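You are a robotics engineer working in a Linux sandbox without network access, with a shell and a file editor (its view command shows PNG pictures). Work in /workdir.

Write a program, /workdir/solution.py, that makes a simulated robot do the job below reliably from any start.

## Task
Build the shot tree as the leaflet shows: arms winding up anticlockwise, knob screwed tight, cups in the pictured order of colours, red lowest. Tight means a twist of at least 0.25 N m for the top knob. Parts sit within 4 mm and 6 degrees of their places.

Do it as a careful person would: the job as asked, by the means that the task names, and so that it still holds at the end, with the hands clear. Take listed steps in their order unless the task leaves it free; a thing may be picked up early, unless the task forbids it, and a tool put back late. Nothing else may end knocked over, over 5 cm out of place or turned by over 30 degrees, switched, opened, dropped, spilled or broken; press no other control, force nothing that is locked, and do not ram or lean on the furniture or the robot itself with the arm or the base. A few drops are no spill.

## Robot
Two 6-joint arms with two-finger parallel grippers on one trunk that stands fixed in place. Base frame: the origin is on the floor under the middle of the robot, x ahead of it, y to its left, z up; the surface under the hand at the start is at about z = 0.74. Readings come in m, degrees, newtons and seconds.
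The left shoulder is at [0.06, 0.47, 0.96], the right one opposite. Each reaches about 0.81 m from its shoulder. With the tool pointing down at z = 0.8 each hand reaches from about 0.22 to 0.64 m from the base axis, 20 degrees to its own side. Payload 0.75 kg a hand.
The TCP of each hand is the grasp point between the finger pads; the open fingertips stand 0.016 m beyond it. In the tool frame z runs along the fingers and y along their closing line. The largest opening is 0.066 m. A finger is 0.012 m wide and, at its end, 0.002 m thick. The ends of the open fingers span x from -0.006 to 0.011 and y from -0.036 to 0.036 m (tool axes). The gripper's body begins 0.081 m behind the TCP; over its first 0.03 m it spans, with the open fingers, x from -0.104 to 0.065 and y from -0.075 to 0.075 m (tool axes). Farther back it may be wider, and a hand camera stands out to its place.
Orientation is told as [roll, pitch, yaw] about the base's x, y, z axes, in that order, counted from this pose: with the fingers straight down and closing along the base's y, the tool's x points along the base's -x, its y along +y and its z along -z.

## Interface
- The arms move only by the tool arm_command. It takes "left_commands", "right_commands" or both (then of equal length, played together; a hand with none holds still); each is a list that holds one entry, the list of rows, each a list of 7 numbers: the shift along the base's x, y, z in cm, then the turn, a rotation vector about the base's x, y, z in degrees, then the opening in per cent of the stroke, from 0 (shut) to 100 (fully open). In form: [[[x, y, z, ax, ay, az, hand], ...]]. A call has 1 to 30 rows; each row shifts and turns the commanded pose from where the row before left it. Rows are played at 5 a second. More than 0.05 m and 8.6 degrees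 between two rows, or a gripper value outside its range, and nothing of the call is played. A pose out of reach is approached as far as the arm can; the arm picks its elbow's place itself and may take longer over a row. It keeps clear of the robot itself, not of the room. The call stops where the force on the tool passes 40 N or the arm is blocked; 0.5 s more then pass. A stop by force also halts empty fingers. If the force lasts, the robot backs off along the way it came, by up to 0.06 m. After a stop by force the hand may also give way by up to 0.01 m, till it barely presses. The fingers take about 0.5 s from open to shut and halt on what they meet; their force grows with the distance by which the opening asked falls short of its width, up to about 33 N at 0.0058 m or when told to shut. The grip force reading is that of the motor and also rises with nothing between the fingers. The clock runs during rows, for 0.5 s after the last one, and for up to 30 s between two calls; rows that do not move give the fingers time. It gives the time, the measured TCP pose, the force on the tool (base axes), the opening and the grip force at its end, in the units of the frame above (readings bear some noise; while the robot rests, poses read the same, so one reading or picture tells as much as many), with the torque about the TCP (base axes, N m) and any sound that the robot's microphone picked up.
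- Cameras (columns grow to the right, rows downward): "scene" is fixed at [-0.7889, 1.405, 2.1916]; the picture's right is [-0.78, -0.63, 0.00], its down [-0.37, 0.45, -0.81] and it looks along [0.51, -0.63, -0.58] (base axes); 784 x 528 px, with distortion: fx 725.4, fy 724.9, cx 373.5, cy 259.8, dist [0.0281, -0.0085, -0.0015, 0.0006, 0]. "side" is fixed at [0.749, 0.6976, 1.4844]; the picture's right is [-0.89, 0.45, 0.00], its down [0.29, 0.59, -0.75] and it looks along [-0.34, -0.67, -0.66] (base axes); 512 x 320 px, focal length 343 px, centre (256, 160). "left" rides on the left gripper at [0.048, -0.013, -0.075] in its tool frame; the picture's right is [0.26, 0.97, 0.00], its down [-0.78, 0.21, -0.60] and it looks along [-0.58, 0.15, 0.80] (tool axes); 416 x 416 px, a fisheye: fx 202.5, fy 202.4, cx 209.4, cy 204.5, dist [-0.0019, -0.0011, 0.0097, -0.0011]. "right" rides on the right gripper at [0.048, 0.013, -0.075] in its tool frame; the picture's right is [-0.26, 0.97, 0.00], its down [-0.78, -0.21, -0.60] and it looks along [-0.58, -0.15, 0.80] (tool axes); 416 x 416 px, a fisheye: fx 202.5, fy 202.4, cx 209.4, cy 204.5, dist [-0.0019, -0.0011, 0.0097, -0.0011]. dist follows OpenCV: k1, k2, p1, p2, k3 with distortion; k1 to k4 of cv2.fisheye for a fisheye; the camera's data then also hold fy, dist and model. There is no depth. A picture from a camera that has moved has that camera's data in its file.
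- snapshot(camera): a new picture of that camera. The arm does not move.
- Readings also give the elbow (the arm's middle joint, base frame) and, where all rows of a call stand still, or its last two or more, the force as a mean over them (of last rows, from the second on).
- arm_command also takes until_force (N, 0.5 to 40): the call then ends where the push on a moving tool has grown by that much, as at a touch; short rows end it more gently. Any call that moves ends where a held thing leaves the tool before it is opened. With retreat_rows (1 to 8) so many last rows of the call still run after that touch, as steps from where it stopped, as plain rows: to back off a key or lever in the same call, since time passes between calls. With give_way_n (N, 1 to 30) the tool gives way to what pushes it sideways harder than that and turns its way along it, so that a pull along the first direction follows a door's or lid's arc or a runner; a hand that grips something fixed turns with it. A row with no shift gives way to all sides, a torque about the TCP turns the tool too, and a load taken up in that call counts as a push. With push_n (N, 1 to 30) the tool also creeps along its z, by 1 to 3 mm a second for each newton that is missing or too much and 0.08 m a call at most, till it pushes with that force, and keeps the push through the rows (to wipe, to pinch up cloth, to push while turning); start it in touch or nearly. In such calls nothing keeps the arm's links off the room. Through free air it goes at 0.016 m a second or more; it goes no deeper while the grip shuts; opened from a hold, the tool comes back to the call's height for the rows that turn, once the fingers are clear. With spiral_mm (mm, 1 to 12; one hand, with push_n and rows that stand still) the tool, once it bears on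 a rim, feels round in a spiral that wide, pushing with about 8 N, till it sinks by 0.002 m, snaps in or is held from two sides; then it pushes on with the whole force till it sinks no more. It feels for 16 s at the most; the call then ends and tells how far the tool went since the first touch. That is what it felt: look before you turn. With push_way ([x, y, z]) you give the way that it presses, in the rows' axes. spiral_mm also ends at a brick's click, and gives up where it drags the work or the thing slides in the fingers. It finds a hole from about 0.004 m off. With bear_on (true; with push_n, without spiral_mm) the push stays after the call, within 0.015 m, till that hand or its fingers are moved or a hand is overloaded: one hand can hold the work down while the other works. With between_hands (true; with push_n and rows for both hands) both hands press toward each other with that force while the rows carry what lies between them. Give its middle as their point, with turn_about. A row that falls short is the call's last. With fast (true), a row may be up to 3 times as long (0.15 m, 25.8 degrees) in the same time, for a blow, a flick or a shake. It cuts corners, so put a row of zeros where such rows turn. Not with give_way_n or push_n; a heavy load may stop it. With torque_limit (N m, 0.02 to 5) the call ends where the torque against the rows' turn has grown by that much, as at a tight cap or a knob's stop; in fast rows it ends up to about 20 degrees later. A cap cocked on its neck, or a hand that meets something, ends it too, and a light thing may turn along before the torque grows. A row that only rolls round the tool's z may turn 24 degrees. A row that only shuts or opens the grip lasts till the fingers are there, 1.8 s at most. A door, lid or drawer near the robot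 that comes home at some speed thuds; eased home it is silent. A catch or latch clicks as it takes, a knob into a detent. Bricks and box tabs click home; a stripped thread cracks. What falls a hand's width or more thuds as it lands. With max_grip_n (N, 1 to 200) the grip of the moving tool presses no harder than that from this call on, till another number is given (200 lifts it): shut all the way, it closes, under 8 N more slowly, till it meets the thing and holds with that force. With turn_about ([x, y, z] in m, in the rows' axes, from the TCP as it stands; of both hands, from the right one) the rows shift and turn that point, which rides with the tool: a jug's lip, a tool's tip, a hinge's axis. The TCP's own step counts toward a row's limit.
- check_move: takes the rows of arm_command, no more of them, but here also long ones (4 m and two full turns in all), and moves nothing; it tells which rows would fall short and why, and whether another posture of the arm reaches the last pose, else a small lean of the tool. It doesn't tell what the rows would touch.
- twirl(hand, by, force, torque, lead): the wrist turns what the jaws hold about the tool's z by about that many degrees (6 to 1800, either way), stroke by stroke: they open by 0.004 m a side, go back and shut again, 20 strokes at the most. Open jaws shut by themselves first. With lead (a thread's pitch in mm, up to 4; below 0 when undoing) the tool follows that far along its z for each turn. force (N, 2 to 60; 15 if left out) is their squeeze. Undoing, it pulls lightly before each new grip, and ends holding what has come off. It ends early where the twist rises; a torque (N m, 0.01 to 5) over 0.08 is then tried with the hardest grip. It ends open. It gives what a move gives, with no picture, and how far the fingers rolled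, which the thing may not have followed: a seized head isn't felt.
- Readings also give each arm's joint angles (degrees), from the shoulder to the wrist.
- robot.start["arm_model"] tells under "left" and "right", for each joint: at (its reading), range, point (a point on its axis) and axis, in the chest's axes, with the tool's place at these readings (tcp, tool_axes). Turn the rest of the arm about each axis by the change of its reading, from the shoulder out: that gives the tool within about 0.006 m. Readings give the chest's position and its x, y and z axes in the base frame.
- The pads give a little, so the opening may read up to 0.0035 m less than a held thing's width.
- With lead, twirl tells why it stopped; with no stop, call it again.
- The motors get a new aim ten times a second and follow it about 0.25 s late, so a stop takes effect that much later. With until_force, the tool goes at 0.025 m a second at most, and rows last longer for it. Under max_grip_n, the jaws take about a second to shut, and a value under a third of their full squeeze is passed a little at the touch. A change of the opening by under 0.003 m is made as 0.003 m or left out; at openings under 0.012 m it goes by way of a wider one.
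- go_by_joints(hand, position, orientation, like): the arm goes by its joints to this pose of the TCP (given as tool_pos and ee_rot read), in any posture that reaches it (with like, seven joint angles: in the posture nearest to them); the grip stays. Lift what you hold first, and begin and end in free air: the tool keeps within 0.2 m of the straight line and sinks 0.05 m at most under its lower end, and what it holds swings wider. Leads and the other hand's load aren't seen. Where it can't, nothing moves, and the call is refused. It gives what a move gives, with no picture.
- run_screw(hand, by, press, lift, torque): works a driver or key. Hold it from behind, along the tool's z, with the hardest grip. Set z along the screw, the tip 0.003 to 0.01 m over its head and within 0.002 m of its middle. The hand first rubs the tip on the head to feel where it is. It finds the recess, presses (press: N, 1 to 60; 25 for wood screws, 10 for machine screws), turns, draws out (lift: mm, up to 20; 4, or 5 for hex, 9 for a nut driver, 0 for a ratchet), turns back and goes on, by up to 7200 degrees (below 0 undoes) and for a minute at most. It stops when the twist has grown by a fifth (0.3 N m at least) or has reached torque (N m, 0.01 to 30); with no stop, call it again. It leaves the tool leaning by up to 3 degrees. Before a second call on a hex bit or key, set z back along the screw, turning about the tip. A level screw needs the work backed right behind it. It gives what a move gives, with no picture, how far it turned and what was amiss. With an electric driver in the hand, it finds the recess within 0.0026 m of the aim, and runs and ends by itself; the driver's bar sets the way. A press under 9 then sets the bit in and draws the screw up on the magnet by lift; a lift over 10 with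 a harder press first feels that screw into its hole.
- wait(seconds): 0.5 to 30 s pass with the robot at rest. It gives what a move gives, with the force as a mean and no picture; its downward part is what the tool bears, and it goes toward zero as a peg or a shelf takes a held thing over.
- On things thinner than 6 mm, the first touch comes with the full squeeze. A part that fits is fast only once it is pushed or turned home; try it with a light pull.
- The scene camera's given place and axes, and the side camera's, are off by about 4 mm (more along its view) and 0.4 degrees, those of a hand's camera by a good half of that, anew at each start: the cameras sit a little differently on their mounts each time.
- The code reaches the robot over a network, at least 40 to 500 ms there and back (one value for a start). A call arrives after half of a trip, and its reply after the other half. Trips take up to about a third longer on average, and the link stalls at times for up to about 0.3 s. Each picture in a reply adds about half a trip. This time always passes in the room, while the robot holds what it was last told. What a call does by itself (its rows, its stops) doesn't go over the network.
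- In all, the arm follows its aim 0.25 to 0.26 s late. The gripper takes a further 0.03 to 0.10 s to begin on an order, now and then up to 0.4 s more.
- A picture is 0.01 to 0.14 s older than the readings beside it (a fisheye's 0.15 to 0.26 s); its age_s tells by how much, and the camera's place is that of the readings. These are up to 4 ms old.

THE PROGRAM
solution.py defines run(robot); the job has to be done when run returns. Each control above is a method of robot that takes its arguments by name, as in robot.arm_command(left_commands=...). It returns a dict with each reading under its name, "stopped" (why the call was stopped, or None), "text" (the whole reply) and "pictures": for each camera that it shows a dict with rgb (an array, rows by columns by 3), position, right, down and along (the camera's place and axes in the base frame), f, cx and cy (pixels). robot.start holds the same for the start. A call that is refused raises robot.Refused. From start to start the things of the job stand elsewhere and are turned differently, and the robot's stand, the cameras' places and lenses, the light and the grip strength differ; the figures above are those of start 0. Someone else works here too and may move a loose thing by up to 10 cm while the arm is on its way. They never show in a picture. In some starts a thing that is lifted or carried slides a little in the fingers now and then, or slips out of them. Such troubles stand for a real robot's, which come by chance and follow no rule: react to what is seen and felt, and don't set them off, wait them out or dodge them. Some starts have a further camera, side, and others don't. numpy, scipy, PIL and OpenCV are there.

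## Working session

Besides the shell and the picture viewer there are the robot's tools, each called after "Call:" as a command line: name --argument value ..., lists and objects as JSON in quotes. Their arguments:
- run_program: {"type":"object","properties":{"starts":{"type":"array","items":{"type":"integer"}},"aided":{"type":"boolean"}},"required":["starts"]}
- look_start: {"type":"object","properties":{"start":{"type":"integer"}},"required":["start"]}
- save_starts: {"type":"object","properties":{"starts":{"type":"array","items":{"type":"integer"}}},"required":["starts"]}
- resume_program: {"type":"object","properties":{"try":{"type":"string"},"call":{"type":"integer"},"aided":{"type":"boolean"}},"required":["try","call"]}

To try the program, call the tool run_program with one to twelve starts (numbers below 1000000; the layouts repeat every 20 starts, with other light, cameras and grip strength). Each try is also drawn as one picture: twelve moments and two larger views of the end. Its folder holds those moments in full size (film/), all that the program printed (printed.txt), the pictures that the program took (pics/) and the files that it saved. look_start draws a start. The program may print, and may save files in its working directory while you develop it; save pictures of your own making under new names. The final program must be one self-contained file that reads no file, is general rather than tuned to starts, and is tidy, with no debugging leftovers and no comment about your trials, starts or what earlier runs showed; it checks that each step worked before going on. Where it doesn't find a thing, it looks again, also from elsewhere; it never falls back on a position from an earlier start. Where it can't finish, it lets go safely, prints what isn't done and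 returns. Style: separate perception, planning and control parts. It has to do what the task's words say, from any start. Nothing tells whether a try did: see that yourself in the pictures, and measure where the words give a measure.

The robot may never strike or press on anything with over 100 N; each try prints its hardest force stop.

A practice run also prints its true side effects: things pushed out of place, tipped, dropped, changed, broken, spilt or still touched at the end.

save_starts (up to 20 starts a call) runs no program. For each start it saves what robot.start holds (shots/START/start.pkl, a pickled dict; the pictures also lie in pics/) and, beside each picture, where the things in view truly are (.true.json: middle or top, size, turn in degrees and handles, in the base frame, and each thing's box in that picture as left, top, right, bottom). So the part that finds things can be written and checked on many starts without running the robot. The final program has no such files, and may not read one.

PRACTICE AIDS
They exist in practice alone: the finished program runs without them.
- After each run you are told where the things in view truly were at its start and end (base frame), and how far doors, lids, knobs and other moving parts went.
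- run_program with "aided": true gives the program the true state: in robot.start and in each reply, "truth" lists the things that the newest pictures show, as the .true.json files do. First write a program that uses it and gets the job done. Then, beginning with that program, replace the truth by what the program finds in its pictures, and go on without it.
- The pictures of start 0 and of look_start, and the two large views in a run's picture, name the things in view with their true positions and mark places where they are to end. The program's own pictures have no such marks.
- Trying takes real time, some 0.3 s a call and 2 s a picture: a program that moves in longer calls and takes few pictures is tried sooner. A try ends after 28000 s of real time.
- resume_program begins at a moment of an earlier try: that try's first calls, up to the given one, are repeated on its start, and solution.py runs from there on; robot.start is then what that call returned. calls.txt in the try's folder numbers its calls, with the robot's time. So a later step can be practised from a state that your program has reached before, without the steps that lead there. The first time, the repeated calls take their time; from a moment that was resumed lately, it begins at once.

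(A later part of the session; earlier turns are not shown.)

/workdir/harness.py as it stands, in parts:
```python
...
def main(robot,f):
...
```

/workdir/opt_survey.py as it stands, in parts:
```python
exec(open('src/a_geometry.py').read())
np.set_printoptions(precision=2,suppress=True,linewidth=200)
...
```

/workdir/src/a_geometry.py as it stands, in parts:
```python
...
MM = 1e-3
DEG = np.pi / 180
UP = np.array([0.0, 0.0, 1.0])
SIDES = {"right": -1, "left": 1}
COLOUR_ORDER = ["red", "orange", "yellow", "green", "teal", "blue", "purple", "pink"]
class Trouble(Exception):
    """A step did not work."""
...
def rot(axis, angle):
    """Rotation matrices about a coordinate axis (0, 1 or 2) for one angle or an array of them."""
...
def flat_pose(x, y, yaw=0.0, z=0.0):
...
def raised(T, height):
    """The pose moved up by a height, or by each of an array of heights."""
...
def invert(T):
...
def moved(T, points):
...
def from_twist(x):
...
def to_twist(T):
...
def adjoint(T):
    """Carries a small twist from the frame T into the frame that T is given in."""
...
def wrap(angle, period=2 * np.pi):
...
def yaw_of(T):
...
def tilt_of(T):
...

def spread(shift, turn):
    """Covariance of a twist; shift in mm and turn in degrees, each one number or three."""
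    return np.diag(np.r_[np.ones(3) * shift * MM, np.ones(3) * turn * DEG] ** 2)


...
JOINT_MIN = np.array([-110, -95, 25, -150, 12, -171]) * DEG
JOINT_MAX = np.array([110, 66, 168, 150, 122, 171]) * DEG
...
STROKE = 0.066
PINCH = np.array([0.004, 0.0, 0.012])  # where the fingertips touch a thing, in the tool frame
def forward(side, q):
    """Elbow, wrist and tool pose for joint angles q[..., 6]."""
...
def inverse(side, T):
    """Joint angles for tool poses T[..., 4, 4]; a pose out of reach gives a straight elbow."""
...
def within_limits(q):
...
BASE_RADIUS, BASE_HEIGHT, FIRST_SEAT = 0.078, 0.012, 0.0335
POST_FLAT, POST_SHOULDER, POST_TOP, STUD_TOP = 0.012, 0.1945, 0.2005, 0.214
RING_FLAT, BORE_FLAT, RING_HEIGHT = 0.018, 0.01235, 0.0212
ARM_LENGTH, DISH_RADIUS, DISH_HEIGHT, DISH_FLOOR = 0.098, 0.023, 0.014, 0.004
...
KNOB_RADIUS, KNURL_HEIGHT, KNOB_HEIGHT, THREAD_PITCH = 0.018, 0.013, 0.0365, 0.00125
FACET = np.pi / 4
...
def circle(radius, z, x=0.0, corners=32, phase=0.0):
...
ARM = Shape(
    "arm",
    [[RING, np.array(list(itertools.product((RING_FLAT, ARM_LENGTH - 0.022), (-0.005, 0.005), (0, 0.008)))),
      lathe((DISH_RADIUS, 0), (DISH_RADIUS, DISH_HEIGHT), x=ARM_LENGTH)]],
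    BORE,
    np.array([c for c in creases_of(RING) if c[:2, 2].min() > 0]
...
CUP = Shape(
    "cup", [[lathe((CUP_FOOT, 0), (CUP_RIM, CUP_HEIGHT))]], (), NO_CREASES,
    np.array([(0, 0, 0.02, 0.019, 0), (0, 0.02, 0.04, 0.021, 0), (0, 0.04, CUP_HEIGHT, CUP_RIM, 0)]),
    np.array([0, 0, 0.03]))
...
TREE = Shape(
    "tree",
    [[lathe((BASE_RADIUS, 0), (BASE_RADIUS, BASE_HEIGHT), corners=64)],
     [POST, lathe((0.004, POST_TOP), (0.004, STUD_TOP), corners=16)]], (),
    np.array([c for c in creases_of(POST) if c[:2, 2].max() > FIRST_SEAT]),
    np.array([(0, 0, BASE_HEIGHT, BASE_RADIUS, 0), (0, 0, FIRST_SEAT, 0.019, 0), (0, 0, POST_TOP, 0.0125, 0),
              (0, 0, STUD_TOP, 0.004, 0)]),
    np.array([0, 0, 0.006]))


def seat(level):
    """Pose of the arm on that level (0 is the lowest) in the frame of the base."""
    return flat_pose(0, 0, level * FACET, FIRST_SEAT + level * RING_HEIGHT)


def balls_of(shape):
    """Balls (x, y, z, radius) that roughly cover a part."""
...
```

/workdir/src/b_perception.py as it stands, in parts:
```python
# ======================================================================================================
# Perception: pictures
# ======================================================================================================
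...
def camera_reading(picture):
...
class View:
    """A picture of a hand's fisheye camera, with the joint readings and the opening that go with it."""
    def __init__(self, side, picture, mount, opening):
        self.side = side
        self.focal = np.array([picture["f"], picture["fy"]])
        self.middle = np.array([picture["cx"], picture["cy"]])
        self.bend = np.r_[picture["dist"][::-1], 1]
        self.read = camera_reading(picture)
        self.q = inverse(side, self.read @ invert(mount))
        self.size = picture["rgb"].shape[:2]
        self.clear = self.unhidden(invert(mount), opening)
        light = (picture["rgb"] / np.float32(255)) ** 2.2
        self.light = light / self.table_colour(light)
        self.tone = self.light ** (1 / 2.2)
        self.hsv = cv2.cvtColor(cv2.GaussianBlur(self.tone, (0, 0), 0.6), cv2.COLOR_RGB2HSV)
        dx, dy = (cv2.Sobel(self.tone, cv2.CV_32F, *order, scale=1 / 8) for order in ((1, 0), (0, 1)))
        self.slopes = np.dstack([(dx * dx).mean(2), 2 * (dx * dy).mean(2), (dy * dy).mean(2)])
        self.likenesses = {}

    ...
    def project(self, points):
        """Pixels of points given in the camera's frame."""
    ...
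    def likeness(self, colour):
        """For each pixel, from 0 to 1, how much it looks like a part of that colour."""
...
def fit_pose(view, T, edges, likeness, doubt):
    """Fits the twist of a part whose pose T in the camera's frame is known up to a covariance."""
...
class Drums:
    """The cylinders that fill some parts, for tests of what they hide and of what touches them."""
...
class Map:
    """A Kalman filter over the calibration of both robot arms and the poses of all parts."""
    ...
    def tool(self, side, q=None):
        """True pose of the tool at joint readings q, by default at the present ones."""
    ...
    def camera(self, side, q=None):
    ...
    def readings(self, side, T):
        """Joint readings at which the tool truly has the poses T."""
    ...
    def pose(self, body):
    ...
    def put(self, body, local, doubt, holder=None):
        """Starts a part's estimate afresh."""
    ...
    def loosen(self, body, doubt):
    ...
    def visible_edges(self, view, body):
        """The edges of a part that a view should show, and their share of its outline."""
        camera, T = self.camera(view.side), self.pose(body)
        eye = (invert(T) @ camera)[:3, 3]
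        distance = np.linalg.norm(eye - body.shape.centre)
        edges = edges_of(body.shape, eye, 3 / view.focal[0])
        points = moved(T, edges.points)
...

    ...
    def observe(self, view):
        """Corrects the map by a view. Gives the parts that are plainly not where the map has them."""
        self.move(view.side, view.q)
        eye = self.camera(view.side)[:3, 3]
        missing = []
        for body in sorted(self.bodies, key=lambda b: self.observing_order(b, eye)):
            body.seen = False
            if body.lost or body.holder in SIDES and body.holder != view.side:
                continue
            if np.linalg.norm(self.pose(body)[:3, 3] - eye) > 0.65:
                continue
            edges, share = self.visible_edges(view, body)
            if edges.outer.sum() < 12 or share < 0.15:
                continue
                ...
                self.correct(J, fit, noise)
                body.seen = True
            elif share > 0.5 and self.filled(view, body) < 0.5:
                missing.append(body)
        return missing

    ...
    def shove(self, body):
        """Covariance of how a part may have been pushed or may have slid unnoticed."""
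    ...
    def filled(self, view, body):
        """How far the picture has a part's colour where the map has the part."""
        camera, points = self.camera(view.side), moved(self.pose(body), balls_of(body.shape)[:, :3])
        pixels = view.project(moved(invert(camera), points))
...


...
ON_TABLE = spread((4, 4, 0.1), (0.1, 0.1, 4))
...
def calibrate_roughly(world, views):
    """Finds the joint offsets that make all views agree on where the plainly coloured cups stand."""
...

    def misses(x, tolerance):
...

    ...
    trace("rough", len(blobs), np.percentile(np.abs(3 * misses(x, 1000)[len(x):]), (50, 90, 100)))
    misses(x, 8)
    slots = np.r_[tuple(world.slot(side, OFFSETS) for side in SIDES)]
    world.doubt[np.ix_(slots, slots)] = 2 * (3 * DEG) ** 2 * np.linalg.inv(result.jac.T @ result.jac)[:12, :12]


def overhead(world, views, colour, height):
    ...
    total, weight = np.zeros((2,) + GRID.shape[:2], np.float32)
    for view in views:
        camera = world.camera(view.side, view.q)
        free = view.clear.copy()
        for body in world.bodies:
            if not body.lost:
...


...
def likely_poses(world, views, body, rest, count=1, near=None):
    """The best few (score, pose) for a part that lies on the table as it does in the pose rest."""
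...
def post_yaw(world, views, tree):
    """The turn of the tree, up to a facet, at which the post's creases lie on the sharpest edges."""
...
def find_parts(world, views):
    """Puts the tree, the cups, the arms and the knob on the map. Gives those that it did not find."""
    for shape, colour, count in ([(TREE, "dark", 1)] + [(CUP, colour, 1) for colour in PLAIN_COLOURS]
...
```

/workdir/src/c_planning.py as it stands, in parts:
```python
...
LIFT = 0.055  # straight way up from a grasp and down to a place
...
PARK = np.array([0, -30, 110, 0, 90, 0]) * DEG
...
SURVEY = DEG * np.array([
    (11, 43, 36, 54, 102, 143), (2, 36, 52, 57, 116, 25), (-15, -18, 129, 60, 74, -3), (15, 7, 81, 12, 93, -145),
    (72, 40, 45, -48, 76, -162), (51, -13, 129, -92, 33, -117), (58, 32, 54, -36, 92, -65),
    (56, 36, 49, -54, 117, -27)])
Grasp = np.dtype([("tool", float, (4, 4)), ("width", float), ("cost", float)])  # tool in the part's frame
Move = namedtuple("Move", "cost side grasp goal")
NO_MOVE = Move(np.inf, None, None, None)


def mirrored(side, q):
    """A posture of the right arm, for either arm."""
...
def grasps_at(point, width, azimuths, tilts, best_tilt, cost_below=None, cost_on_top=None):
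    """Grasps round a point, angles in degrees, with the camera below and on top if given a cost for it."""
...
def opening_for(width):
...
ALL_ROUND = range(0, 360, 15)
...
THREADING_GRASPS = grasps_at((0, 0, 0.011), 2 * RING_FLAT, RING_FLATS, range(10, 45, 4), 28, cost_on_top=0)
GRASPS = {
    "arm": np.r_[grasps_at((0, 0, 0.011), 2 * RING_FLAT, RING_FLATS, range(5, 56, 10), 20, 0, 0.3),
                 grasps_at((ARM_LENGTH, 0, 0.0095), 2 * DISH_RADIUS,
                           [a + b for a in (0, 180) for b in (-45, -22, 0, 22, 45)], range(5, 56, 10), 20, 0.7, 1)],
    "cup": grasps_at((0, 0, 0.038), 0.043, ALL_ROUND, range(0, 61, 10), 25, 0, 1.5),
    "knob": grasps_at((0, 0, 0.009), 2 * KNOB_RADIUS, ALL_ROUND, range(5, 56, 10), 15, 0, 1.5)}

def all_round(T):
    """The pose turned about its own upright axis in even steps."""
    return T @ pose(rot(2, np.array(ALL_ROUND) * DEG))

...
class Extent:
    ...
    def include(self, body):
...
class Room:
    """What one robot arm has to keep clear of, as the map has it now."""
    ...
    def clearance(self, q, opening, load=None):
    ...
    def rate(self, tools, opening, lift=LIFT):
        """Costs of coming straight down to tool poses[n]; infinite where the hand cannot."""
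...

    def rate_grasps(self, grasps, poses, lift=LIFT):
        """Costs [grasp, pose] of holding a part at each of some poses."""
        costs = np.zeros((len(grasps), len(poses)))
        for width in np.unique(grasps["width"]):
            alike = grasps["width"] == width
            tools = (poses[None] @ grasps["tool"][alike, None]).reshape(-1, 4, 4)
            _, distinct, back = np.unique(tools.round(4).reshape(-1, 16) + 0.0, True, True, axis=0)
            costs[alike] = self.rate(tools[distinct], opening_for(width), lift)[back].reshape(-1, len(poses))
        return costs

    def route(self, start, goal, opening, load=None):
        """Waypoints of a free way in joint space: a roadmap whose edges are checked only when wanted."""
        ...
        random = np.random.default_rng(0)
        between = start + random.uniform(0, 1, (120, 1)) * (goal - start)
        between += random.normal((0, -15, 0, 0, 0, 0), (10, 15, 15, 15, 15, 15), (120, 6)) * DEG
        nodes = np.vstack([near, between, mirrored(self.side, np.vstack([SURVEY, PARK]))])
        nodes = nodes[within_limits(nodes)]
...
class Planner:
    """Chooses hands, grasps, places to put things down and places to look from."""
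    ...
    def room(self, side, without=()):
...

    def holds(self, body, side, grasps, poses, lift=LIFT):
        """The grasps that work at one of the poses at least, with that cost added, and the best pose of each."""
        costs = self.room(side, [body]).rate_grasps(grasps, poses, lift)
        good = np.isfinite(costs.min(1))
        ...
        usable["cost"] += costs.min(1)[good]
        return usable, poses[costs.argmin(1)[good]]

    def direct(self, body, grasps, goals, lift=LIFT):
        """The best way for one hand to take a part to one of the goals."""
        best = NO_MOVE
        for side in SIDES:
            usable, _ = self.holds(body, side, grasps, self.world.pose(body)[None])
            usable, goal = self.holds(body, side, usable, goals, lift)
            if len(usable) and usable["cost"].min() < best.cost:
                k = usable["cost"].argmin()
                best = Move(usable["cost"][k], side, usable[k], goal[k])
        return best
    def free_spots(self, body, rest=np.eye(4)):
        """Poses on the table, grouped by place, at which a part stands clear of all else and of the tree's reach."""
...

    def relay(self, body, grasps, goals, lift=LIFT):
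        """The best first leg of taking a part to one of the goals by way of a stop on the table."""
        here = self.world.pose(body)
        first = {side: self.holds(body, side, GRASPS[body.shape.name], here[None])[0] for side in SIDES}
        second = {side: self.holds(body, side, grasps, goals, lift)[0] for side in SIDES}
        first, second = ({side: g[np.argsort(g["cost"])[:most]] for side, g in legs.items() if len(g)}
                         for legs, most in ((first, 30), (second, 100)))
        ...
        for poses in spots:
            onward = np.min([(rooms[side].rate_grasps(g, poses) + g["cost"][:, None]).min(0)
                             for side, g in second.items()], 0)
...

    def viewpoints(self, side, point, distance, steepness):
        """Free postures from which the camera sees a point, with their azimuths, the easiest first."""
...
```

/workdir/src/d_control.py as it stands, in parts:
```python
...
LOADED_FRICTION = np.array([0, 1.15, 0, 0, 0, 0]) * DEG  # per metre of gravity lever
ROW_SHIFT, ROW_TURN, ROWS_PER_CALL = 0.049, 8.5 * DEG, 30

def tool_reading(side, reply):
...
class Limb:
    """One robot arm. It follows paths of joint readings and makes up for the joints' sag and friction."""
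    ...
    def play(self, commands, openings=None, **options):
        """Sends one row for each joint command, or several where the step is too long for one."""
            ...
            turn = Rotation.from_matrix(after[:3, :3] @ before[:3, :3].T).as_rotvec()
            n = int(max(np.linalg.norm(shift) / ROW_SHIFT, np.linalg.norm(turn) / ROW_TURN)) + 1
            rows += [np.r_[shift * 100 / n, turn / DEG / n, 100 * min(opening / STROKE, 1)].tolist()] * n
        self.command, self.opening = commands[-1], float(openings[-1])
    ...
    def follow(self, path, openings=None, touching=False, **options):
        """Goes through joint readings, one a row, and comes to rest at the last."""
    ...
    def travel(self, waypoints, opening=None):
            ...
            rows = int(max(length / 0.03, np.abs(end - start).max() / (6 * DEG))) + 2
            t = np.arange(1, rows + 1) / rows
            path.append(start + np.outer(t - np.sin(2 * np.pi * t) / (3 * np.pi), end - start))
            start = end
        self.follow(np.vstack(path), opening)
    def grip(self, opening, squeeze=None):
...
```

```bash
cd /workdir; python - <<'EOF'
s=open('src/b_perception.py').read()
s=s.replace("self.read = camera_reading(picture)\n","self.read = self.camera = camera_reading(picture)  # the map corrects the camera's pose\n")
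s=s.replace('''        camera, T = self.camera(view.side), self.pose(body)
        eye =''','''        camera, T = view.camera, self.pose(body)
        eye =''')
s=s.replace('''        camera, T = self.camera(view.side), self.pose(body)
        J =''','''        camera, T = view.camera, self.pose(body)
        J =''')
s=s.replace('''        eye = self.camera(view.side)[:3, 3]
        missing = []''','''        view.camera = self.camera(view.side)
        eye = view.camera[:3, 3]
        missing = []''')
s=s.replace('''            if body.lost or body.holder in SIDES and body.holder != view.side:
                continue
            if np.linalg.norm(self.pose(body)[:3, 3] - eye) > 0.65:
                continue
''','''            if body.lost or np.linalg.norm(self.pose(body)[:3, 3] - eye) > 0.65:
                continue
''')
s=s.replace('''                body.seen = True
''','''                body.seen, view.camera = True, self.camera(view.side)
''')
s=s.replace("camera, points = self.camera(view.side), moved(","camera, points = view.camera, moved(")
s=s.replace('''    misses(x, 8)
''','''    misses(x, 8)
    for view in views:
        view.camera = world.camera(view.side, view.q)
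''')
s=s.replace('''        camera = world.camera(view.side, view.q)
        free =''','''        camera = view.camera
        free =''')
s=s.replace('''    for view in views:
        world.observe(view)
        for k, yaw in enumerate(yaws):
            T = invert(world.camera(view.side)) @''','''    for view in views:
        for k, yaw in enumerate(yaws):
            T = invert(view.camera) @''')
s=s.replace('''"""Puts the tree, the cups, the arms and the knob on the map. Gives those that it did not find."""''','''"""Puts the tree, the cups, the arms and the knob on the map; those it does not find count as lost."""''')
s+='''

def resting_poses(shape):
    """The ways in which a part can lie on the table, upright first."""
    turns = {"arm": [rot(1, 184 * DEG), rot(0, 90 * DEG) @ rot(2, 3 * DEG), rot(0, -90 * DEG) @ rot(2, -3 * DEG)],
             "cup": [rot(1, 84.4 * DEG), rot(1, np.pi)], "knob": [rot(1, 110 * DEG)], "tree": []}
    corners = np.vstack(shape.layers[0])
    return [pose(R, -(corners @ R[2]).min() * UP) for R in [np.eye(3)] + turns[shape.name]]


def refit(world, views, body, T, doubt, holder=None):
    """Tries a pose for a part on some views. Gives the mean quality of the fits and the fitted pose."""
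    qualities, body.holder, body.local = [], holder, T
    for view in views:
        edges, share = world.visible_edges(view, body)
        if share > 0.25 and edges.outer.sum() >= 12:
            fit = fit_pose(view, invert(view.camera) @ world.pose(body), edges, view.likeness(body.colour), doubt)
            qualities.append(fit.quality * (fit.surprise < 40))
            body.local = body.local @ from_twist(fit.twist)
            doubt = np.linalg.inv(np.linalg.inv(doubt) + fit.information) + spread(1, 1)
    return np.mean(qualities or 0), body.local


def find_again(world, views, body):
    """Looks for a lost part in some views, in any way that it can lie. Tells whether it is found."""
    last, tries = world.pose(body), []
    for k, rest in enumerate(resting_poses(body.shape)):
        for score, T in likely_poses(world, views, body, rest, 2, last[:3, 3]):
            if score > 0.2:
                level = adjoint(pose(T[:3, :3].T))
                doubt = level @ spread((7, 7, 1), (1.5, 1.5, 9)) @ level.T
                quality, T = refit(world, views, body, T, doubt)
                tries.append((quality + 0.3 * score + 0.1 * (k == 0), quality, k, T))
    _, quality, k, T = max(tries, key=lambda t: t[0], default=(0, 0, 0, None))
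    trace("again", body.name, [(t[:3], t[3][:3, 3]) for t in tries])
    if quality < 0.65:
        body.holder, body.local = None, last
        return False
    if k == 0 and T[2, 3] < 0.003 and tilt_of(T) < 3 * DEG:
        world.put(body, flat_pose(*T[:2, 3], yaw_of(T)), ON_TABLE)
    else:
        world.put(body, T, spread(3, 4))
    return True
'''
open('src/b_perception.py','w').write(s)

s=open('src/c_planning.py').read()
s=s.replace('''Move = namedtuple("Move", "cost side grasp goal")
NO_MOVE = Move(np.inf, None, None, None)
''','''# Poses of which a part is to reach one, the straight way down to it, and the turns that it is given there.
Goal = namedtuple("Goal", "poses lift turns", defaults=(LIFT, (0,)))
Move = namedtuple("Move", "cost side grasp pose")
NO_MOVE = Move(np.inf, None, None, None)
''')
s=s.replace('''    def rate_grasps(self, grasps, poses, lift=LIFT):
        """Costs [grasp, pose] of holding a part at each of some poses."""
        costs = np.zeros((len(grasps), len(poses)))
        for width in np.unique(grasps["width"]):
            alike = grasps["width"] == width
            tools = (poses[None] @ grasps["tool"][alike, None]).reshape(-1, 4, 4)
            _, distinct, back = np.unique(tools.round(4).reshape(-1, 16) + 0.0, True, True, axis=0)
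            costs[alike] = self.rate(tools[distinct], opening_for(width), lift)[back].reshape(-1, len(poses))
        return costs
''','''    def rate_grasps(self, grasps, goal):
        """Costs [grasp, pose] of holding a part at each of a goal's poses."""
        costs = np.zeros((len(grasps), len(goal.poses)))
        for width, turn in itertools.product(np.unique(grasps["width"]), goal.turns):
            alike = grasps["width"] == width
            tools = (goal.poses @ flat_pose(0, 0, turn) @ grasps["tool"][alike, None]).reshape(-1, 4, 4)
            _, distinct, back = np.unique(tools.round(4).reshape(-1, 16) + 0.0, True, True, axis=0)
            rated = self.rate(tools[distinct], opening_for(width), goal.lift)
            costs[alike] = np.maximum(costs[alike], rated[back].reshape(-1, len(goal.poses)))
        return costs
''')
s=s.replace('''    def holds(self, body, side, grasps, poses, lift=LIFT):
        """The grasps that work at one of the poses at least, with that cost added, and the best pose of each."""
        costs = self.room(side, [body]).rate_grasps(grasps, poses, lift)''','''    def holds(self, body, side, grasps, goal=None):
        """The grasps that work at a goal, or where the part is, with that cost added, and the best pose of each."""
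        goal = goal or Goal(self.world.pose(body)[None])
        costs = self.room(side, [body]).rate_grasps(grasps, goal)''')
s=s.replace("return usable, poses[costs.argmin(1)[good]]","return usable, goal.poses[costs.argmin(1)[good]]")
s=s.replace('''    def direct(self, body, grasps, goals, lift=LIFT):
        """The best way for one hand to take a part to one of the goals."""''','''    def direct(self, body, grasps, goal):
        """The best way for one hand to take a part to a goal."""''')
s=s.replace('''            usable, _ = self.holds(body, side, grasps, self.world.pose(body)[None])
            usable, goal = self.holds(body, side, usable, goals, lift)
''','''            usable, poses = self.holds(body, side, self.holds(body, side, grasps)[0], goal)
''').replace("usable[k], goal[k])","usable[k], poses[k])")
s=s.replace('''    def relay(self, body, grasps, goals, lift=LIFT):
        """The best first leg of taking a part to one of the goals by way of a stop on the table."""
        here = self.world.pose(body)
        first = {side: self.holds(body, side, GRASPS[body.shape.name], here[None])[0] for side in SIDES}
        second = {side: self.holds(body, side, grasps, goals, lift)[0] for side in SIDES}
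''','''    def relay(self, body, grasps, goal):
        """The best first leg of taking a part to a goal by way of a stop on the table."""
        first = {side: self.holds(body, side, GRASPS[body.shape.name])[0] for side in SIDES}
        second = {side: self.holds(body, side, grasps, goal)[0] for side in SIDES}
''')
s=s.replace("rooms[side].rate_grasps(g, poses)","rooms[side].rate_grasps(g, Goal(poses))")
s=s.replace('''

def all_round(T):''','''
SCREWING_GRASPS = grasps_at((0, 0, 0.009), 2 * KNOB_RADIUS, ALL_ROUND, range(8, 41, 4), 15, 0)


def all_round(T):''')
s=s.replace('''    def viewpoints(self''','''    def way_down(self, body, side, grasp):
        """The nearest free spot at which a hand can put down what it holds, or None."""
        here = self.world.pose(body)[:3, 3]
        for rest in resting_poses(body.shape)[:2]:
            for poses in sorted(self.free_spots(body, rest), key=lambda p: np.linalg.norm(p[0, :3, 3] - here)):
                usable, best = self.holds(body, side, grasp[None], Goal(poses))
                if len(usable) and usable["cost"][0] < grasp["cost"] + 2:
                    return best[0]
        return None

    def tree_turn(self, tree, cups):
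        """Which facet of the post to give the lowest arm so that the cups are easiest to set."""
        def cost(T):
            placed, total = [(TREE, T)] + [(ARM, T @ seat(level)) for level in range(8)], 0
            for level, cup in enumerate(cups):
                goal = T @ seat(level) @ IN_DISH
                nearer = "left" if cup.local[1, 3] > 0 else "right"
                grasps = GRASPS["cup"][::2]
                total += min((Room(self.world, self.extent, side, drums=Drums(placed)).rate_grasps(
                    grasps, Goal(goal[None]))[:, 0] + grasps["cost"]).min(initial=20) + (side != nearer)
                    for side in SIDES)
                placed.append((CUP, goal))
            return total

        return min(np.arange(8) * FACET, key=lambda turn: cost(tree.local @ flat_pose(0, 0, turn)))

    def viewpoints(self''')
open('src/c_planning.py','w').write(s)

s=open('src/a_geometry.py').read()
s=s.replace('''def seat(level):''','''IN_DISH = flat_pose(ARM_LENGTH, 0, 0, DISH_FLOOR)


def seat(level):''').replace("np.array([0, 0, 0.006]))\n\n\nIN_DISH","np.array([0, 0, 0.006]))\nIN_DISH")
s=s.replace('''def spread(shift''','''def between(A, B, shares):
    """Poses on the straight way from A to B."""
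    turn = Rotation.from_matrix(B[:3, :3] @ A[:3, :3].T).as_rotvec()
    return pose(Rotation.from_rotvec(np.outer(shares, turn)).as_matrix() @ A[:3, :3],
                A[:3, 3] + np.outer(shares, B[:3, 3] - A[:3, 3]))


def apart(A, B):
    """Distance and angle between two poses."""
    twist = to_twist(invert(A) @ B)
    return np.linalg.norm(twist[:3]), np.linalg.norm(twist[3:])


def eased(rows):
    """Shares of a way, one a row, that start and end slowly."""
    t = np.arange(1, rows + 1) / rows
    return t - np.sin(2 * np.pi * t) / (3 * np.pi)


def spread(shift''')
open('src/a_geometry.py','w').write(s)
s=open('src/c_planning.py').read()
s=s.replace('''        between = start + random.uniform(0, 1, (120, 1)) * (goal - start)
        between += random''','''        scattered = start + random.uniform(0, 1, (120, 1)) * (goal - start)
        scattered += random''').replace("[near, between, ","[near, scattered, ")
open('src/c_planning.py','w').write(s)
s=open('src/d_control.py').read()
s=s.replace('''            t = np.arange(1, rows + 1) / rows
            path.append(start + np.outer(t - np.sin(2 * np.pi * t) / (3 * np.pi), end - start))
''','''            path.append(start + np.outer(eased(rows), end - start))
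''')
s=s.replace("ROW_SHIFT, ROW_TURN, ROWS_PER_CALL = 0.049, 8.5 * DEG, 30","ROW_SHIFT, ROW_TURN, ROW_ROLL, ROWS_PER_CALL = 0.049, 8.5 * DEG, 23.5 * DEG, 30")
s=s.replace('''            n = int(max(np.linalg.norm(shift) / ROW_SHIFT, np.linalg.norm(turn) / ROW_TURN)) + 1
''','''            only_rolls = np.linalg.norm(shift) + np.linalg.norm(after[:3, 2] - before[:3, 2]) < 1e-9
            most = ROW_ROLL if only_rolls else ROW_TURN
            n = int(max(np.linalg.norm(shift) / ROW_SHIFT, np.linalg.norm(turn) / most)) + 1
''')
s+='''
    def roll(self, angle, **options):
        """Turns the last joint alone."""
        self.play(self.command[None] + angle * np.eye(6)[5], **options)
'''
open('src/d_control.py','w').write(s)
EOF
cat > src/e_handling.py <<'EOF'


# ======================================================================================================
# Handling: looking, picking and placing, each checked by sight
# ======================================================================================================

SQUEEZE = {"arm": 200, "cup": 9, "knob": 200}  # N; 200 is the hardest grip
JUST_GRASPED = spread((1.2, 0.8, 1.2), (1.5, 2.5, 2))  # in the tool's frame


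class Hands:
    """Both robot arms with their cameras, working on the map."""

    def __init__(self, robot):
        self.robot = robot
        self.limbs = {side: Limb(robot, side) for side in SIDES}
        self.world = Map({side: invert(tool_reading(side, robot.start)) @ camera_reading(robot.start["pictures"][side])
                          for side in SIDES})
        self.planner = Planner(self.world)
        self.active = "right"  # the other arm is parked

    def held(self, side):
        return next((body for body in self.world.bodies if body.holder == side), None)

    def picture(self, side):
        picture = self.robot.snapshot(camera=side)["pictures"][side]
        return View(side, picture, self.world.mounts[side], self.limbs[side].width)

    def look(self, side):
        """Corrects the map by a new picture; parts that are gone from their places count as lost."""
        view = self.picture(side)
        for body in self.world.observe(view):
            if body.holder not in SIDES and not (body.holder and body.shape is ARM) and body.shape is not TREE:
                body.lost = True
        trace("look", view)
        return view

    def arrived(self, side):
        """Notes the end of a move, and makes sure that it was not stopped and that the hand has not lost its part."""
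        limb, body = self.limbs[side], self.held(side)
        self.world.move(side, limb.q)
        if body:
            self.world.loosen(body, spread(0.15, 0.25))
            if limb.width < 0.02:
                body.holder, body.local, body.lost = None, flat_pose(*self.world.pose(body)[:2, 3]), True
                raise Trouble(f"the {body.name} slipped out of the {side} hand")
        if limb.stopped:
            raise Trouble(f"the {side} arm was stopped: {limb.stopped}")

    def travel(self, side, q, opening=None):
        """Goes to a posture by a free way, once the other arm is parked."""
        if side != self.active:
            self.travel(self.active, mirrored(self.active, PARK))
            self.active = side
        limb, body, load = self.limbs[side], self.held(side), None
        if body:
            load = balls_of(body.shape)
            load[:, :3] = moved(body.local, load[:, :3])
        if opening is not None and opening > limb.width or body is None and limb.opening == 0:
            widest = opening or STROKE
        else:
            widest = limb.width
        limb.travel(self.planner.room(side, [body]).route(limb.q, q, widest, load), opening)
        self.arrived(side)
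        trace("travel", side, limb.q - q)

    def trace_path(self, side, tools, **options):
        """Follows tool poses, one a row."""
        limb = self.limbs[side]
        path = self.world.readings(side, tools)
        if np.abs(np.diff(np.vstack([limb.q, path]), axis=0)).max() > 40 * DEG:
            raise Trouble(f"the {side} wrist cannot follow")
        limb.follow(path, **options)
        self.arrived(side)
        trace("path", side, tools[-1])

    def glide(self, side, T, pace=0.012, **options):
        """Takes the tool straight to a pose."""
        start = self.world.tool(side)
        distance, angle = apart(start, T)
        self.trace_path(side, between(start, T, eased(int(max(distance / pace, angle / (4 * DEG))) + 1)), **options)

    def tool_for(self, body, T):
        return T @ invert(body.local)

    def align(self, side, aim, tolerance, tries=4):
        """Looks and corrects until the tool is at aim(). tolerance: level distance, height and angle."""
        for left in range(tries, -1, -1):
            self.look(side)
            now, wanted = self.world.tool(side), aim()
            off = moved(now, PINCH[None])[0] - moved(wanted, PINCH[None])[0]
            error = np.array([np.hypot(*off[:2]), abs(off[2]), apart(now, wanted)[1]])
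            trace("align", error)
            if (error < tolerance).all() or not left:
                return (error / tolerance).max()
            self.glide(side, wanted)

    def rise(self, side, height=LIFT):
        self.glide(side, raised(self.world.tool(side), height))

    def pick(self, body, side, grasp):
        world, limb = self.world, self.limbs[side]
        trace("step", "pick", body.name, side, grasp)

        def aim():
            if body.lost or apart(planned, world.pose(body) @ grasp["tool"])[0] > 0.015:
                raise Trouble(f"the {body.name} is not where it was")
            return world.pose(body) @ grasp["tool"]

        planned, opening = world.pose(body) @ grasp["tool"], opening_for(grasp["width"])
        self.travel(side, world.readings(side, raised(planned, LIFT)), opening)
        self.look(side)
        body.lost |= not body.seen
        if not len(self.planner.holds(body, side, grasp[None])[0]) and apart(planned, aim())[0] > 0.003:
            raise Trouble(f"no room to take the {body.name}")
        self.glide(side, aim())
        self.align(side, aim, (0.002, 0.0022, 3 * DEG), 2)
        limb.grip(0, SQUEEZE[body.shape.name])
        trace("grip", limb.width, grasp["width"])
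        if abs(limb.width + 0.001 - grasp["width"]) > 0.005:
            world.loosen(body, world.shove(body))
            raise Trouble(f"missed the {body.name}")
        local = invert(world.tool(side)) @ world.pose(body)
        local[1, 3] -= moved(local @ grasp["tool"], PINCH[None])[0, 1]
        to_part = adjoint(invert(pose(p=-PINCH) @ local))
        world.put(body, local, to_part @ JUST_GRASPED @ to_part.T, side)
        self.rise(side)

    def carry(self, body, side, T):
        """Takes a held part to a pose in free air, and sees how it lies in the hand before and after."""
        self.look(side)
        q = self.world.readings(side, self.tool_for(body, T))
        if not ((q > JOINT_MIN - 3 * DEG) & (q < JOINT_MAX + 3 * DEG)).all():
            raise Trouble(f"the {body.name} has slid too far in the fingers")
        self.travel(side, q)
        self.look(side)
        if not body.seen:
            raise Trouble(f"cannot make out the {body.name} in the hand")

    def let_go(self, body, side, local, doubt, holder=None):
        limb = self.limbs[side]
        limb.grip(opening_for(limb.width))
        self.world.move(side, limb.q)
        self.world.put(body, local, doubt, holder)

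    def put_down(self, body, side, T):
        """Sets a held part on the table."""
        trace("step", "put down", body.name, side, T[:3, 3])
        self.carry(body, side, raised(T, LIFT))
        self.glide(side, self.tool_for(body, raised(T, 0.004)))
        self.look(side)
        self.glide(side, self.tool_for(body, raised(T, -0.001)), pace=0.003, touching=True)
        at = self.world.pose(body)
        if tilt_of(T) < 0.1:
            self.let_go(body, side, flat_pose(*at[:2, 3], yaw_of(at)), ON_TABLE)
        else:
            self.let_go(body, side, at, spread(4, 6))
        self.rise(side)
        self.look(side)
        body.lost |= not body.seen

    def bring(self, body, grasps, goal):
        """Gets a part into a hand that can take it to a goal, by way of the table if need be. Gives that move."""
        for stops in range(3):
            move = self.planner.direct(body, grasps, goal)
            if move.cost > 3.5 + 3 * stops:
                leg = self.planner.relay(body, grasps, goal)
                trace("step", "relay", move.cost, leg.cost)
                if leg.cost + 2 < move.cost:
                    self.pick(body, leg.side, leg.grasp)
                    self.put_down(body, leg.side, leg.pose)
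                    self.find_lost()
                    continue
            if move.side:
                self.pick(body, move.side, move.grasp)
                return move
            break
        raise Trouble(f"no way to take the {body.name} to its place")

    def view_from_above(self, point, distance, steepness, count):
        """Yields views of a point from different directions, with the arm at work if it can."""
        taken = []
        for side in sorted(SIDES, key=lambda s: s != self.active):
            for q, azimuth in zip(*self.planner.viewpoints(side, point, distance, steepness)):
                if len(taken) < count and all(abs(wrap(azimuth - other)) > 50 * DEG for other in taken):
                    taken.append(azimuth)
                    self.travel(side, q, STROKE)
                    yield self.look(side)

    def look_around(self, point):
        """Yields views, first of the table near a point and then of all of it."""
        yield from self.view_from_above(point, 0.3, 65 * DEG, 3)
        for side in sorted(SIDES, key=lambda s: s != self.active):
            for q in SURVEY:
                self.travel(side, mirrored(side, q), STROKE)
                yield self.look(side)

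    def find_lost(self):
        """Searches until no part counts as lost."""
        for body in self.world.bodies:
            if body.lost:
                trace("step", "search", body.name)
                views = []
                for view in self.look_around(self.world.pose(body)[:3, 3]):
                    views.append(view)
                    if len(views) > 1 and find_again(self.world, views[-3:], body):
                        self.planner.extent.include(body)
                        break
                else:
                    raise Trouble(f"cannot find the {body.name}")

    def free_hands(self):
        """After trouble: puts down what a hand still holds and lifts the hand clear."""
        side = self.active
        limb, body = self.limbs[side], self.held(side)
        if body is None and limb.opening == 0:
            limb.grip(opening_for(max(limb.width, 0.035)))
        self.world.move(side, limb.q)
        if self.planner.room(side).clearance(limb.q[None], limb.width)[0] < 0.015:
            self.rise(side, 0.04)
        if body:
            self.look(side)
            T = self.planner.way_down(body, side, np.array((invert(body.local), limb.width, 0), Grasp))
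            if T is None:
                raise Trouble(f"nowhere to put the {body.name} down")
            self.put_down(body, side, T)
EOF
cat > src/f_job.py <<'EOF'


# ======================================================================================================
# The job
# ======================================================================================================

OVER_STUD = STUD_TOP + 0.014
ON_POST = POST_SHOULDER - 0.006  # a ring whose bottom is down to this height is past the post's taper
STACK_TOP = FIRST_SEAT + 8 * RING_HEIGHT
SEATED = spread(0.3, (1, 1.5, 2))
TIGHT = 0.5  # N m as read, which is to leave 0.25 N m beyond the joints' friction
STROKE_ANGLE = 90 * DEG


class Job:
    def __init__(self, robot):
        self.hands = Hands(robot)
        self.world, self.planner = self.hands.world, self.hands.planner
        self.tree = self.knob = None
        self.arms, self.cups, self.stack = [], [], []
        self.tight = False

    def on_post(self, height, yaw=0.0):
        return self.world.pose(self.tree) @ flat_pose(0, 0, yaw, height)

    def in_tree(self, body):
        return invert(self.world.pose(self.tree)) @ self.world.pose(body)

    def jolted(self, shift, turn):
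        """The tree has been touched, so it and its arms may have moved by some mm and degrees."""
        self.world.loosen(self.tree, spread((shift, shift, 0), (0, 0, turn)))
        for arm in self.stack:
            self.world.loosen(arm, spread(0.05, (0.2, 0.4, 0.5)))

    # ---- Getting to know the robot and the table ----

    def survey(self):
        hands, world = self.hands, self.world
        for side, limb in hands.limbs.items():
            start = forward(side, limb.q)[2]
            up = inverse(side, raised(start, max(0.31 - start[2, 3], 0)))
            limb.travel([up] if side == "right" else [up, mirrored(side, PARK)])
        views = []
        for side, limb in hands.limbs.items():
            for q in SURVEY:
                limb.travel([mirrored(side, q)])
                views.append(hands.picture(side))
            if side == "right":
                limb.travel([PARK])
        hands.active = "left"
        calibrate_roughly(world, views)
        rough = world.doubt.copy()
        find_parts(world, views)
        for view in views:
            world.observe(view)
        self.tree, self.knob = world.bodies[0], world.bodies[-1]
        self.arms = [body for body in world.bodies if body.shape is ARM]
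        self.cups = sorted((b for b in world.bodies if b.shape is CUP), key=lambda b: COLOUR_ORDER.index(b.colour))
        for body in world.bodies:
            self.planner.extent.include(body)
        world.move("right", hands.limbs["right"].q)
        if self.tree.lost:
            raise Trouble("cannot find the base with the post")
        close = list(hands.view_from_above(self.on_post(0.185)[:3, 3], 0.13, 45 * DEG, 3))
        self.tree.local = flat_pose(*self.tree.local[:2, 3], post_yaw(world, close, self.tree))
        world.doubt = rough
        for body in world.bodies:
            if not body.lost:
                world.put(body, flat_pose(*body.local[:2, 3], yaw_of(body.local)), ON_TABLE)
        for view in views + close:
            world.observe(view)
        for side, limb in hands.limbs.items():
            world.move(side, limb.q)
        hands.find_lost()
        turn = flat_pose(0, 0, self.planner.tree_turn(self.tree, self.cups))
        world.put(self.tree, self.tree.local @ turn, spread((1, 1, 0.1), (0.05, 0.05, 0.7)))
        trace("step", "tree", self.tree.local[:2, 3] * 1000, yaw_of(self.tree.local) / DEG)

    # ---- Arms ----

    def mount_arm(self):
        """Puts the next arm on the post."""
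        level = len(self.stack)
        lowest = max(seat(level)[2, 3], 0.165)
        goal = Goal(self.on_post(lowest, level * FACET)[None], OVER_STUD - lowest)
        loose = [arm for arm in self.arms if arm not in self.stack]
        costs = [min(self.planner.direct(arm, THREADING_GRASPS, goal).cost, 5 + self.remoteness(arm))
                 + 8 * min(self.remoteness(arm), 0.25) for arm in loose]
        arm = loose[np.argmin(costs)]
        side = self.hands.bring(arm, THREADING_GRASPS, goal).side
        self.thread(arm, side, level * FACET)
        self.lower(arm, side, level)

    def remoteness(self, body):
        points = moved(self.in_tree(body), balls_of(body.shape)[:, :3])
        return np.linalg.norm(points[:, :2], axis=1).min()

    def thread(self, arm, side, yaw):
        """Works a held arm's ring over the post's taper."""
        hands = self.hands
        trace("step", "thread", len(self.stack))

        def aim(height, off=np.eye(4)):
            return hands.tool_for(arm, self.on_post(height, yaw) @ off)

        hands.carry(arm, side, self.on_post(OVER_STUD, yaw))
        for attempt in range(6):
            hands.glide(side, aim(POST_TOP + 0.003), pace=0.008)
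            hands.align(side, lambda: aim(POST_TOP + 0.003), (0.0008, 0.002, 0.8 * DEG))
            heights = np.r_[np.linspace(POST_TOP, ON_POST, 6), np.full(4 + 2 * attempt, ON_POST)]
            size = np.sin(np.linspace(0, np.pi, len(heights))) * attempt
            hands.trace_path(side, np.array([
                aim(height, flat_pose(0.5 * MM * s * np.cos(1.3 * k), 0.5 * MM * s * np.sin(1.3 * k),
                                      0.7 * DEG * s * np.sin(0.9 * k)))
                for k, (height, s) in enumerate(zip(heights, size))]), touching=True)
            self.jolted(0.2, 0.2)
            hands.look(side)
            trace("step", "threaded?", attempt, to_twist(invert(flat_pose(0, 0, yaw)) @ self.in_tree(arm)) / np.r_[[MM] * 3, [DEG] * 3])
            if self.in_tree(arm)[2, 3] < POST_SHOULDER - 0.0025:
                return
            hands.rise(side, 0.01)
        hands.rise(side, 0.03)
        raise Trouble("the ring does not go on the post")

    def lower(self, arm, side, level):
        """Guides a threaded arm down as far as the hand can follow, lets it slide home and checks that it has."""
        hands, limb = self.hands, self.hands.limbs[side]
        heights = np.linspace(ON_POST - 0.005, seat(level)[2, 3], 40)
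        tools = hands.tool_for(arm, raised(self.on_post(0, level * FACET), heights))
        q = self.world.readings(side, tools)
        free = within_limits(q) & (self.planner.room(side, [arm]).clearance(q, opening_for(limb.width)) > 0.005)
        last = max(np.argmin(np.r_[free, False]) - 1, 0)
        self.stack.append(arm)
        try:
            hands.glide(side, tools[last], pace=0.006, touching=True)
        finally:
            hands.let_go(arm, side, seat(level), SEATED, self.tree)
        hands.rise(side, OVER_STUD - heights[last])
        self.jolted(0.4, 0.4)
        trace("step", "released at", heights[last], "now", self.height_of(arm, side, level, heights[last]))

    def height_of(self, arm, side, level, highest):
        """Sees how far down the post an arm has come."""
        self.world.put(arm, seat(level), SEATED, self.tree)
        arm.lost = True
        view = self.hands.look(side)
        heights = np.arange(0, highest - seat(level)[2, 3] + 0.004, 0.007)
        fits = [refit(self.world, [view], arm, raised(seat(level), height), spread((0.5, 0.5, 4), 2), self.tree)
                for height in heights]
        quality, T = max(fits, key=lambda fit: fit[0] + 0.05 * (fit[1][2, 3] < seat(level)[2, 3] + 0.004))
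        trace("step", "heights", np.array([f[0] for f in fits]))
        self.world.put(arm, seat(level) if T[2, 3] < seat(level)[2, 3] + 0.004 else T, SEATED, self.tree)
        return T[2, 3] - seat(level)[2, 3]

    def build(self):
        self.survey()
        while len(self.stack) < 8:
            self.attempt(self.mount_arm)

    def attempt(self, step, tries=5):
        for left in range(tries - 1, -1, -1):
            try:
                self.hands.free_hands()
                self.hands.find_lost()
                return step()
            except Trouble as trouble:
                trace("step", "TROUBLE", trouble)
                if not left:
                    raise
EOF
cat > devlog.py <<'EOF'
import numpy as np,pickle,cv2,os
def attach(P,job,rec=None,draw=True):
    D=P.DEG; fits=[]; W=job.world; os.makedirs('ov',exist_ok=True)
    def n(): return len(rec.log)-1 if rec else 0
    def trace(kind,*a):
        if kind=='fit':
            v,b,e,share,f=a; T=P.invert(v.camera)@W.pose(b)@P.from_twist(f.twist); fits.append((b,share,f,v.project(P.moved(T,e.points)),v))
        elif kind=='look':
            v=a[0]; F=[f for f in fits if f[4] is v]; fits.clear()
            print('   look c%d'%n(),' '.join('%s%s:%.2f/%.2f/%d'%(b.name[:3],'*' if b.holder in P.SIDES else '',s,f.quality,f.surprise) for b,s,f,_,_ in F if b.holder in P.SIDES or b.shape is P.TREE or f.quality<0.6 or f.surprise>15),'n',len(F),*['LOST '+b.name for b in W.bodies if b.lost])
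            if draw:
                im=cv2.resize(np.clip(v.tone[:,:,::-1]*185,0,255).astype(np.uint8),None,fx=2,fy=2,interpolation=cv2.INTER_CUBIC)
                for b,s,f,px,_ in F:
                    for p in px: cv2.circle(im,(int(round(p[0]*2+.5)),int(round(p[1]*2+.5))),1,(0,255,0) if b.seen else (0,0,255),-1)
                cv2.imwrite('ov/%04d.jpg'%n(),im,[1,88])
        elif kind=='travel': print('   travel c%d'%n(),a[0][0],a[1]/D)
        elif kind=='path':
            T=W.tool(a[0]); L=job.hands.limbs[a[0]]; print('   path c%d'%n(),a[0][0],'at',T[:3,3]*1000,'err',(T[:3,3]-a[1][:3,3])*1000,P.to_twist(P.pose(T[:3,:3]@a[1][:3,:3].T))[3:]/D,'F',L.force,'T',L.torque,'w %.1f'%(L.width*1000))
        elif kind=='align': print('   align',a[0]/[1e-3,1e-3,D])
        elif kind=='found': a[1]<0.45 and print('weak',a[0],a[1])
        elif kind=='yaw': print('yaw',((a[0]-a[0].min())[::2]*1000).round().astype(int))
        elif kind=='step':
            o=[]
            for x in a:
                if getattr(x,'dtype',None)==P.Grasp: T=x['tool']; x='tilt %d %s az %d%s cost %.1f'%(round(np.arccos(-T[2,2])/D),'top' if T[2,0]>0 else 'below',round(np.arctan2(T[1,2],T[0,2])/D),' dish' if T[0,3]>0.05 else '',x['cost'])
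                o.append(round(float(x),4) if isinstance(x,float) else x)
            print('c%d'%n(),*o)
        else: print('  ',kind,*a)
    P.trace=trace
EOF
cat > solution.py <<'EOF'
import os; os.environ['OMP_NUM_THREADS']=os.environ['OPENBLAS_NUM_THREADS']='1'
import sys; sys.path.insert(0,'/workdir')
import harness, devlog, cv2
cv2.setNumThreads(1)
P=harness.load()
def job(robot):
    j=P.Job(robot); devlog.attach(P,j,robot); j.survey()
    for _ in range(3): j.attempt(j.mount_arm,2)
def run(robot): harness.main(robot,job)
EOF
python -c "import harness; harness.load()"
```

```text
(no output)
```

Call:
run_program --starts '[0,3]'

```text
start 0: the program ran to its end; ended at 312 s after 183 calls; force stops 0; side effects: none; picture: runs/021_start0/film.png
truly, at the start (base frame, m): tree arm middle [0.305, 0.145, 0.75], turned 78.0 degrees; red shot cup middle [0.278, -0.439, 0.768], turned -15.0 degrees; tree arm middle [0.301, -0.27, 0.75], turned -52.0 degrees; orange shot cup middle [0.51, 0.302, 0.768], turned 92.0 degrees; tree arm middle [0.416, 0.19, 0.75], turned -120.0 degrees; yellow shot cup middle [0.608, -0.3, 0.768], turned 170.0 degrees; tree arm middle [0.409, -0.277, 0.75], turned -97.0 degrees; green shot cup middle [0.347, 0.368, 0.768], turned -111.0 degrees; tree arm middle [0.621, 0.022, 0.75], turned -72.0 degrees; teal shot cup middle [0.375, -0.423, 0.768], turned 168.0 degrees; tree arm middle [0.528, -0.207, 0.75], turned 90.0 degrees; blue shot cup middle [0.651, 0.315, 0.768], turned 21.0 degrees; tree arm middle [0.586, 0.186, 0.75], turned 117.0 degrees; purple shot cup middle [0.466, -0.402, 0.768], turned 168.0 degrees; tree arm middle [0.603, -0.14, 0.75], turned 86.0 degrees; pink shot cup middle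 [0.437, 0.42, 0.768], turned 134.0 degrees
truly, at the end (base frame, m): tree arm middle [0.414, -0.01, 0.826], turned 180.0 degrees; red shot cup middle [0.278, -0.439, 0.768], turned -15.0 degrees; tree arm middle [0.301, -0.27, 0.75], turned -52.0 degrees; orange shot cup middle [0.51, 0.302, 0.768], turned 92.0 degrees; tree arm middle [0.465, 0.042, 0.784], turned 91.0 degrees; yellow shot cup middle [0.608, -0.3, 0.768], turned 170.0 degrees; tree arm middle [0.409, -0.277, 0.75], turned -97.0 degrees; green shot cup middle [0.347, 0.368, 0.768], turned -111.0 degrees; tree arm middle [0.621, 0.022, 0.75], turned -72.0 degrees; teal shot cup middle [0.375, -0.423, 0.768], turned 168.0 degrees; tree arm middle [0.428, 0.026, 0.805], turned 136.0 degrees; blue shot cup middle [0.651, 0.315, 0.768], turned 21.0 degrees; tree arm middle [0.586, 0.186, 0.75], turned 117.0 degrees; purple shot cup middle [0.466, -0.402, 0.768], turned 168.0 degrees; tree arm middle [0.603, -0.14, 0.75], turned 86.0 degrees; pink shot cup middle [0.437, 0.42, 0.768], turned 134.0 degrees
calls 184 real 284 cpu 14

start 3: the program ran to its end; ended at 240 s after 100 calls; force stops 0; side effects: none; picture: runs/021_start3/film.png
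truly, at the start (base frame, m): tree arm middle [0.531, 0.466, 0.75], turned -10.0 degrees; red shot cup middle [0.326, -0.337, 0.768], turned 44.0 degrees; tree arm middle [0.301, -0.17, 0.75], turned 100.0 degrees; orange shot cup middle [0.353, 0.327, 0.768], turned -166.0 degrees; tree arm middle [0.497, 0.187, 0.75], turned 180.0 degrees; yellow shot cup middle [0.64, -0.306, 0.768], turned 135.0 degrees; tree arm middle [0.392, -0.221, 0.75], turned -90.0 degrees; green shot cup middle [0.514, 0.272, 0.768], turned -33.0 degrees; tree arm middle [0.624, 0.049, 0.75], turned 98.0 degrees; teal shot cup middle [0.562, -0.331, 0.768], turned 158.0 degrees; tree arm middle [0.502, -0.203, 0.75], turned -79.0 degrees; blue shot cup middle [0.715, 0.393, 0.768], turned 38.0 degrees; tree arm middle [0.68, 0.196, 0.75], turned 35.0 degrees; purple shot cup middle [0.459, -0.498, 0.768], turned -66.0 degrees; tree arm middle [0.607, -0.173, 0.75], turned 99.0 degrees; pink shot cup middle [0.311, 0.435, 0.768], turned -18.0 degrees
truly, at the end (base frame, m): tree arm middle [0.531, 0.466, 0.75], turned -10.0 degrees; red shot cup middle [0.326, -0.337, 0.768], turned 44.0 degrees; tree arm middle [0.413, -0.01, 0.848], turned -180.0 degrees; orange shot cup middle [0.353, 0.327, 0.768], turned -166.0 degrees; tree arm middle [0.497, 0.187, 0.75], turned 180.0 degrees; yellow shot cup middle [0.64, -0.306, 0.768], turned 135.0 degrees; tree arm middle [0.464, 0.042, 0.784], turned 91.0 degrees; green shot cup middle [0.514, 0.272, 0.768], turned -33.0 degrees; tree arm middle [0.624, 0.049, 0.75], turned 98.0 degrees; teal shot cup middle [0.562, -0.331, 0.768], turned 158.0 degrees; tree arm middle [0.502, -0.203, 0.75], turned -79.0 degrees; blue shot cup middle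 [0.715, 0.393, 0.768], turned 38.0 degrees; tree arm middle [0.68, 0.196, 0.75], turned 35.0 degrees; purple shot cup middle [0.459, -0.498, 0.768], turned -66.0 degrees; tree arm middle [0.428, 0.026, 0.805], turned 135.0 degrees; pink shot cup middle [0.311, 0.435, 0.768], turned -18.0 degrees
calls 101 real 193 cpu 9
```

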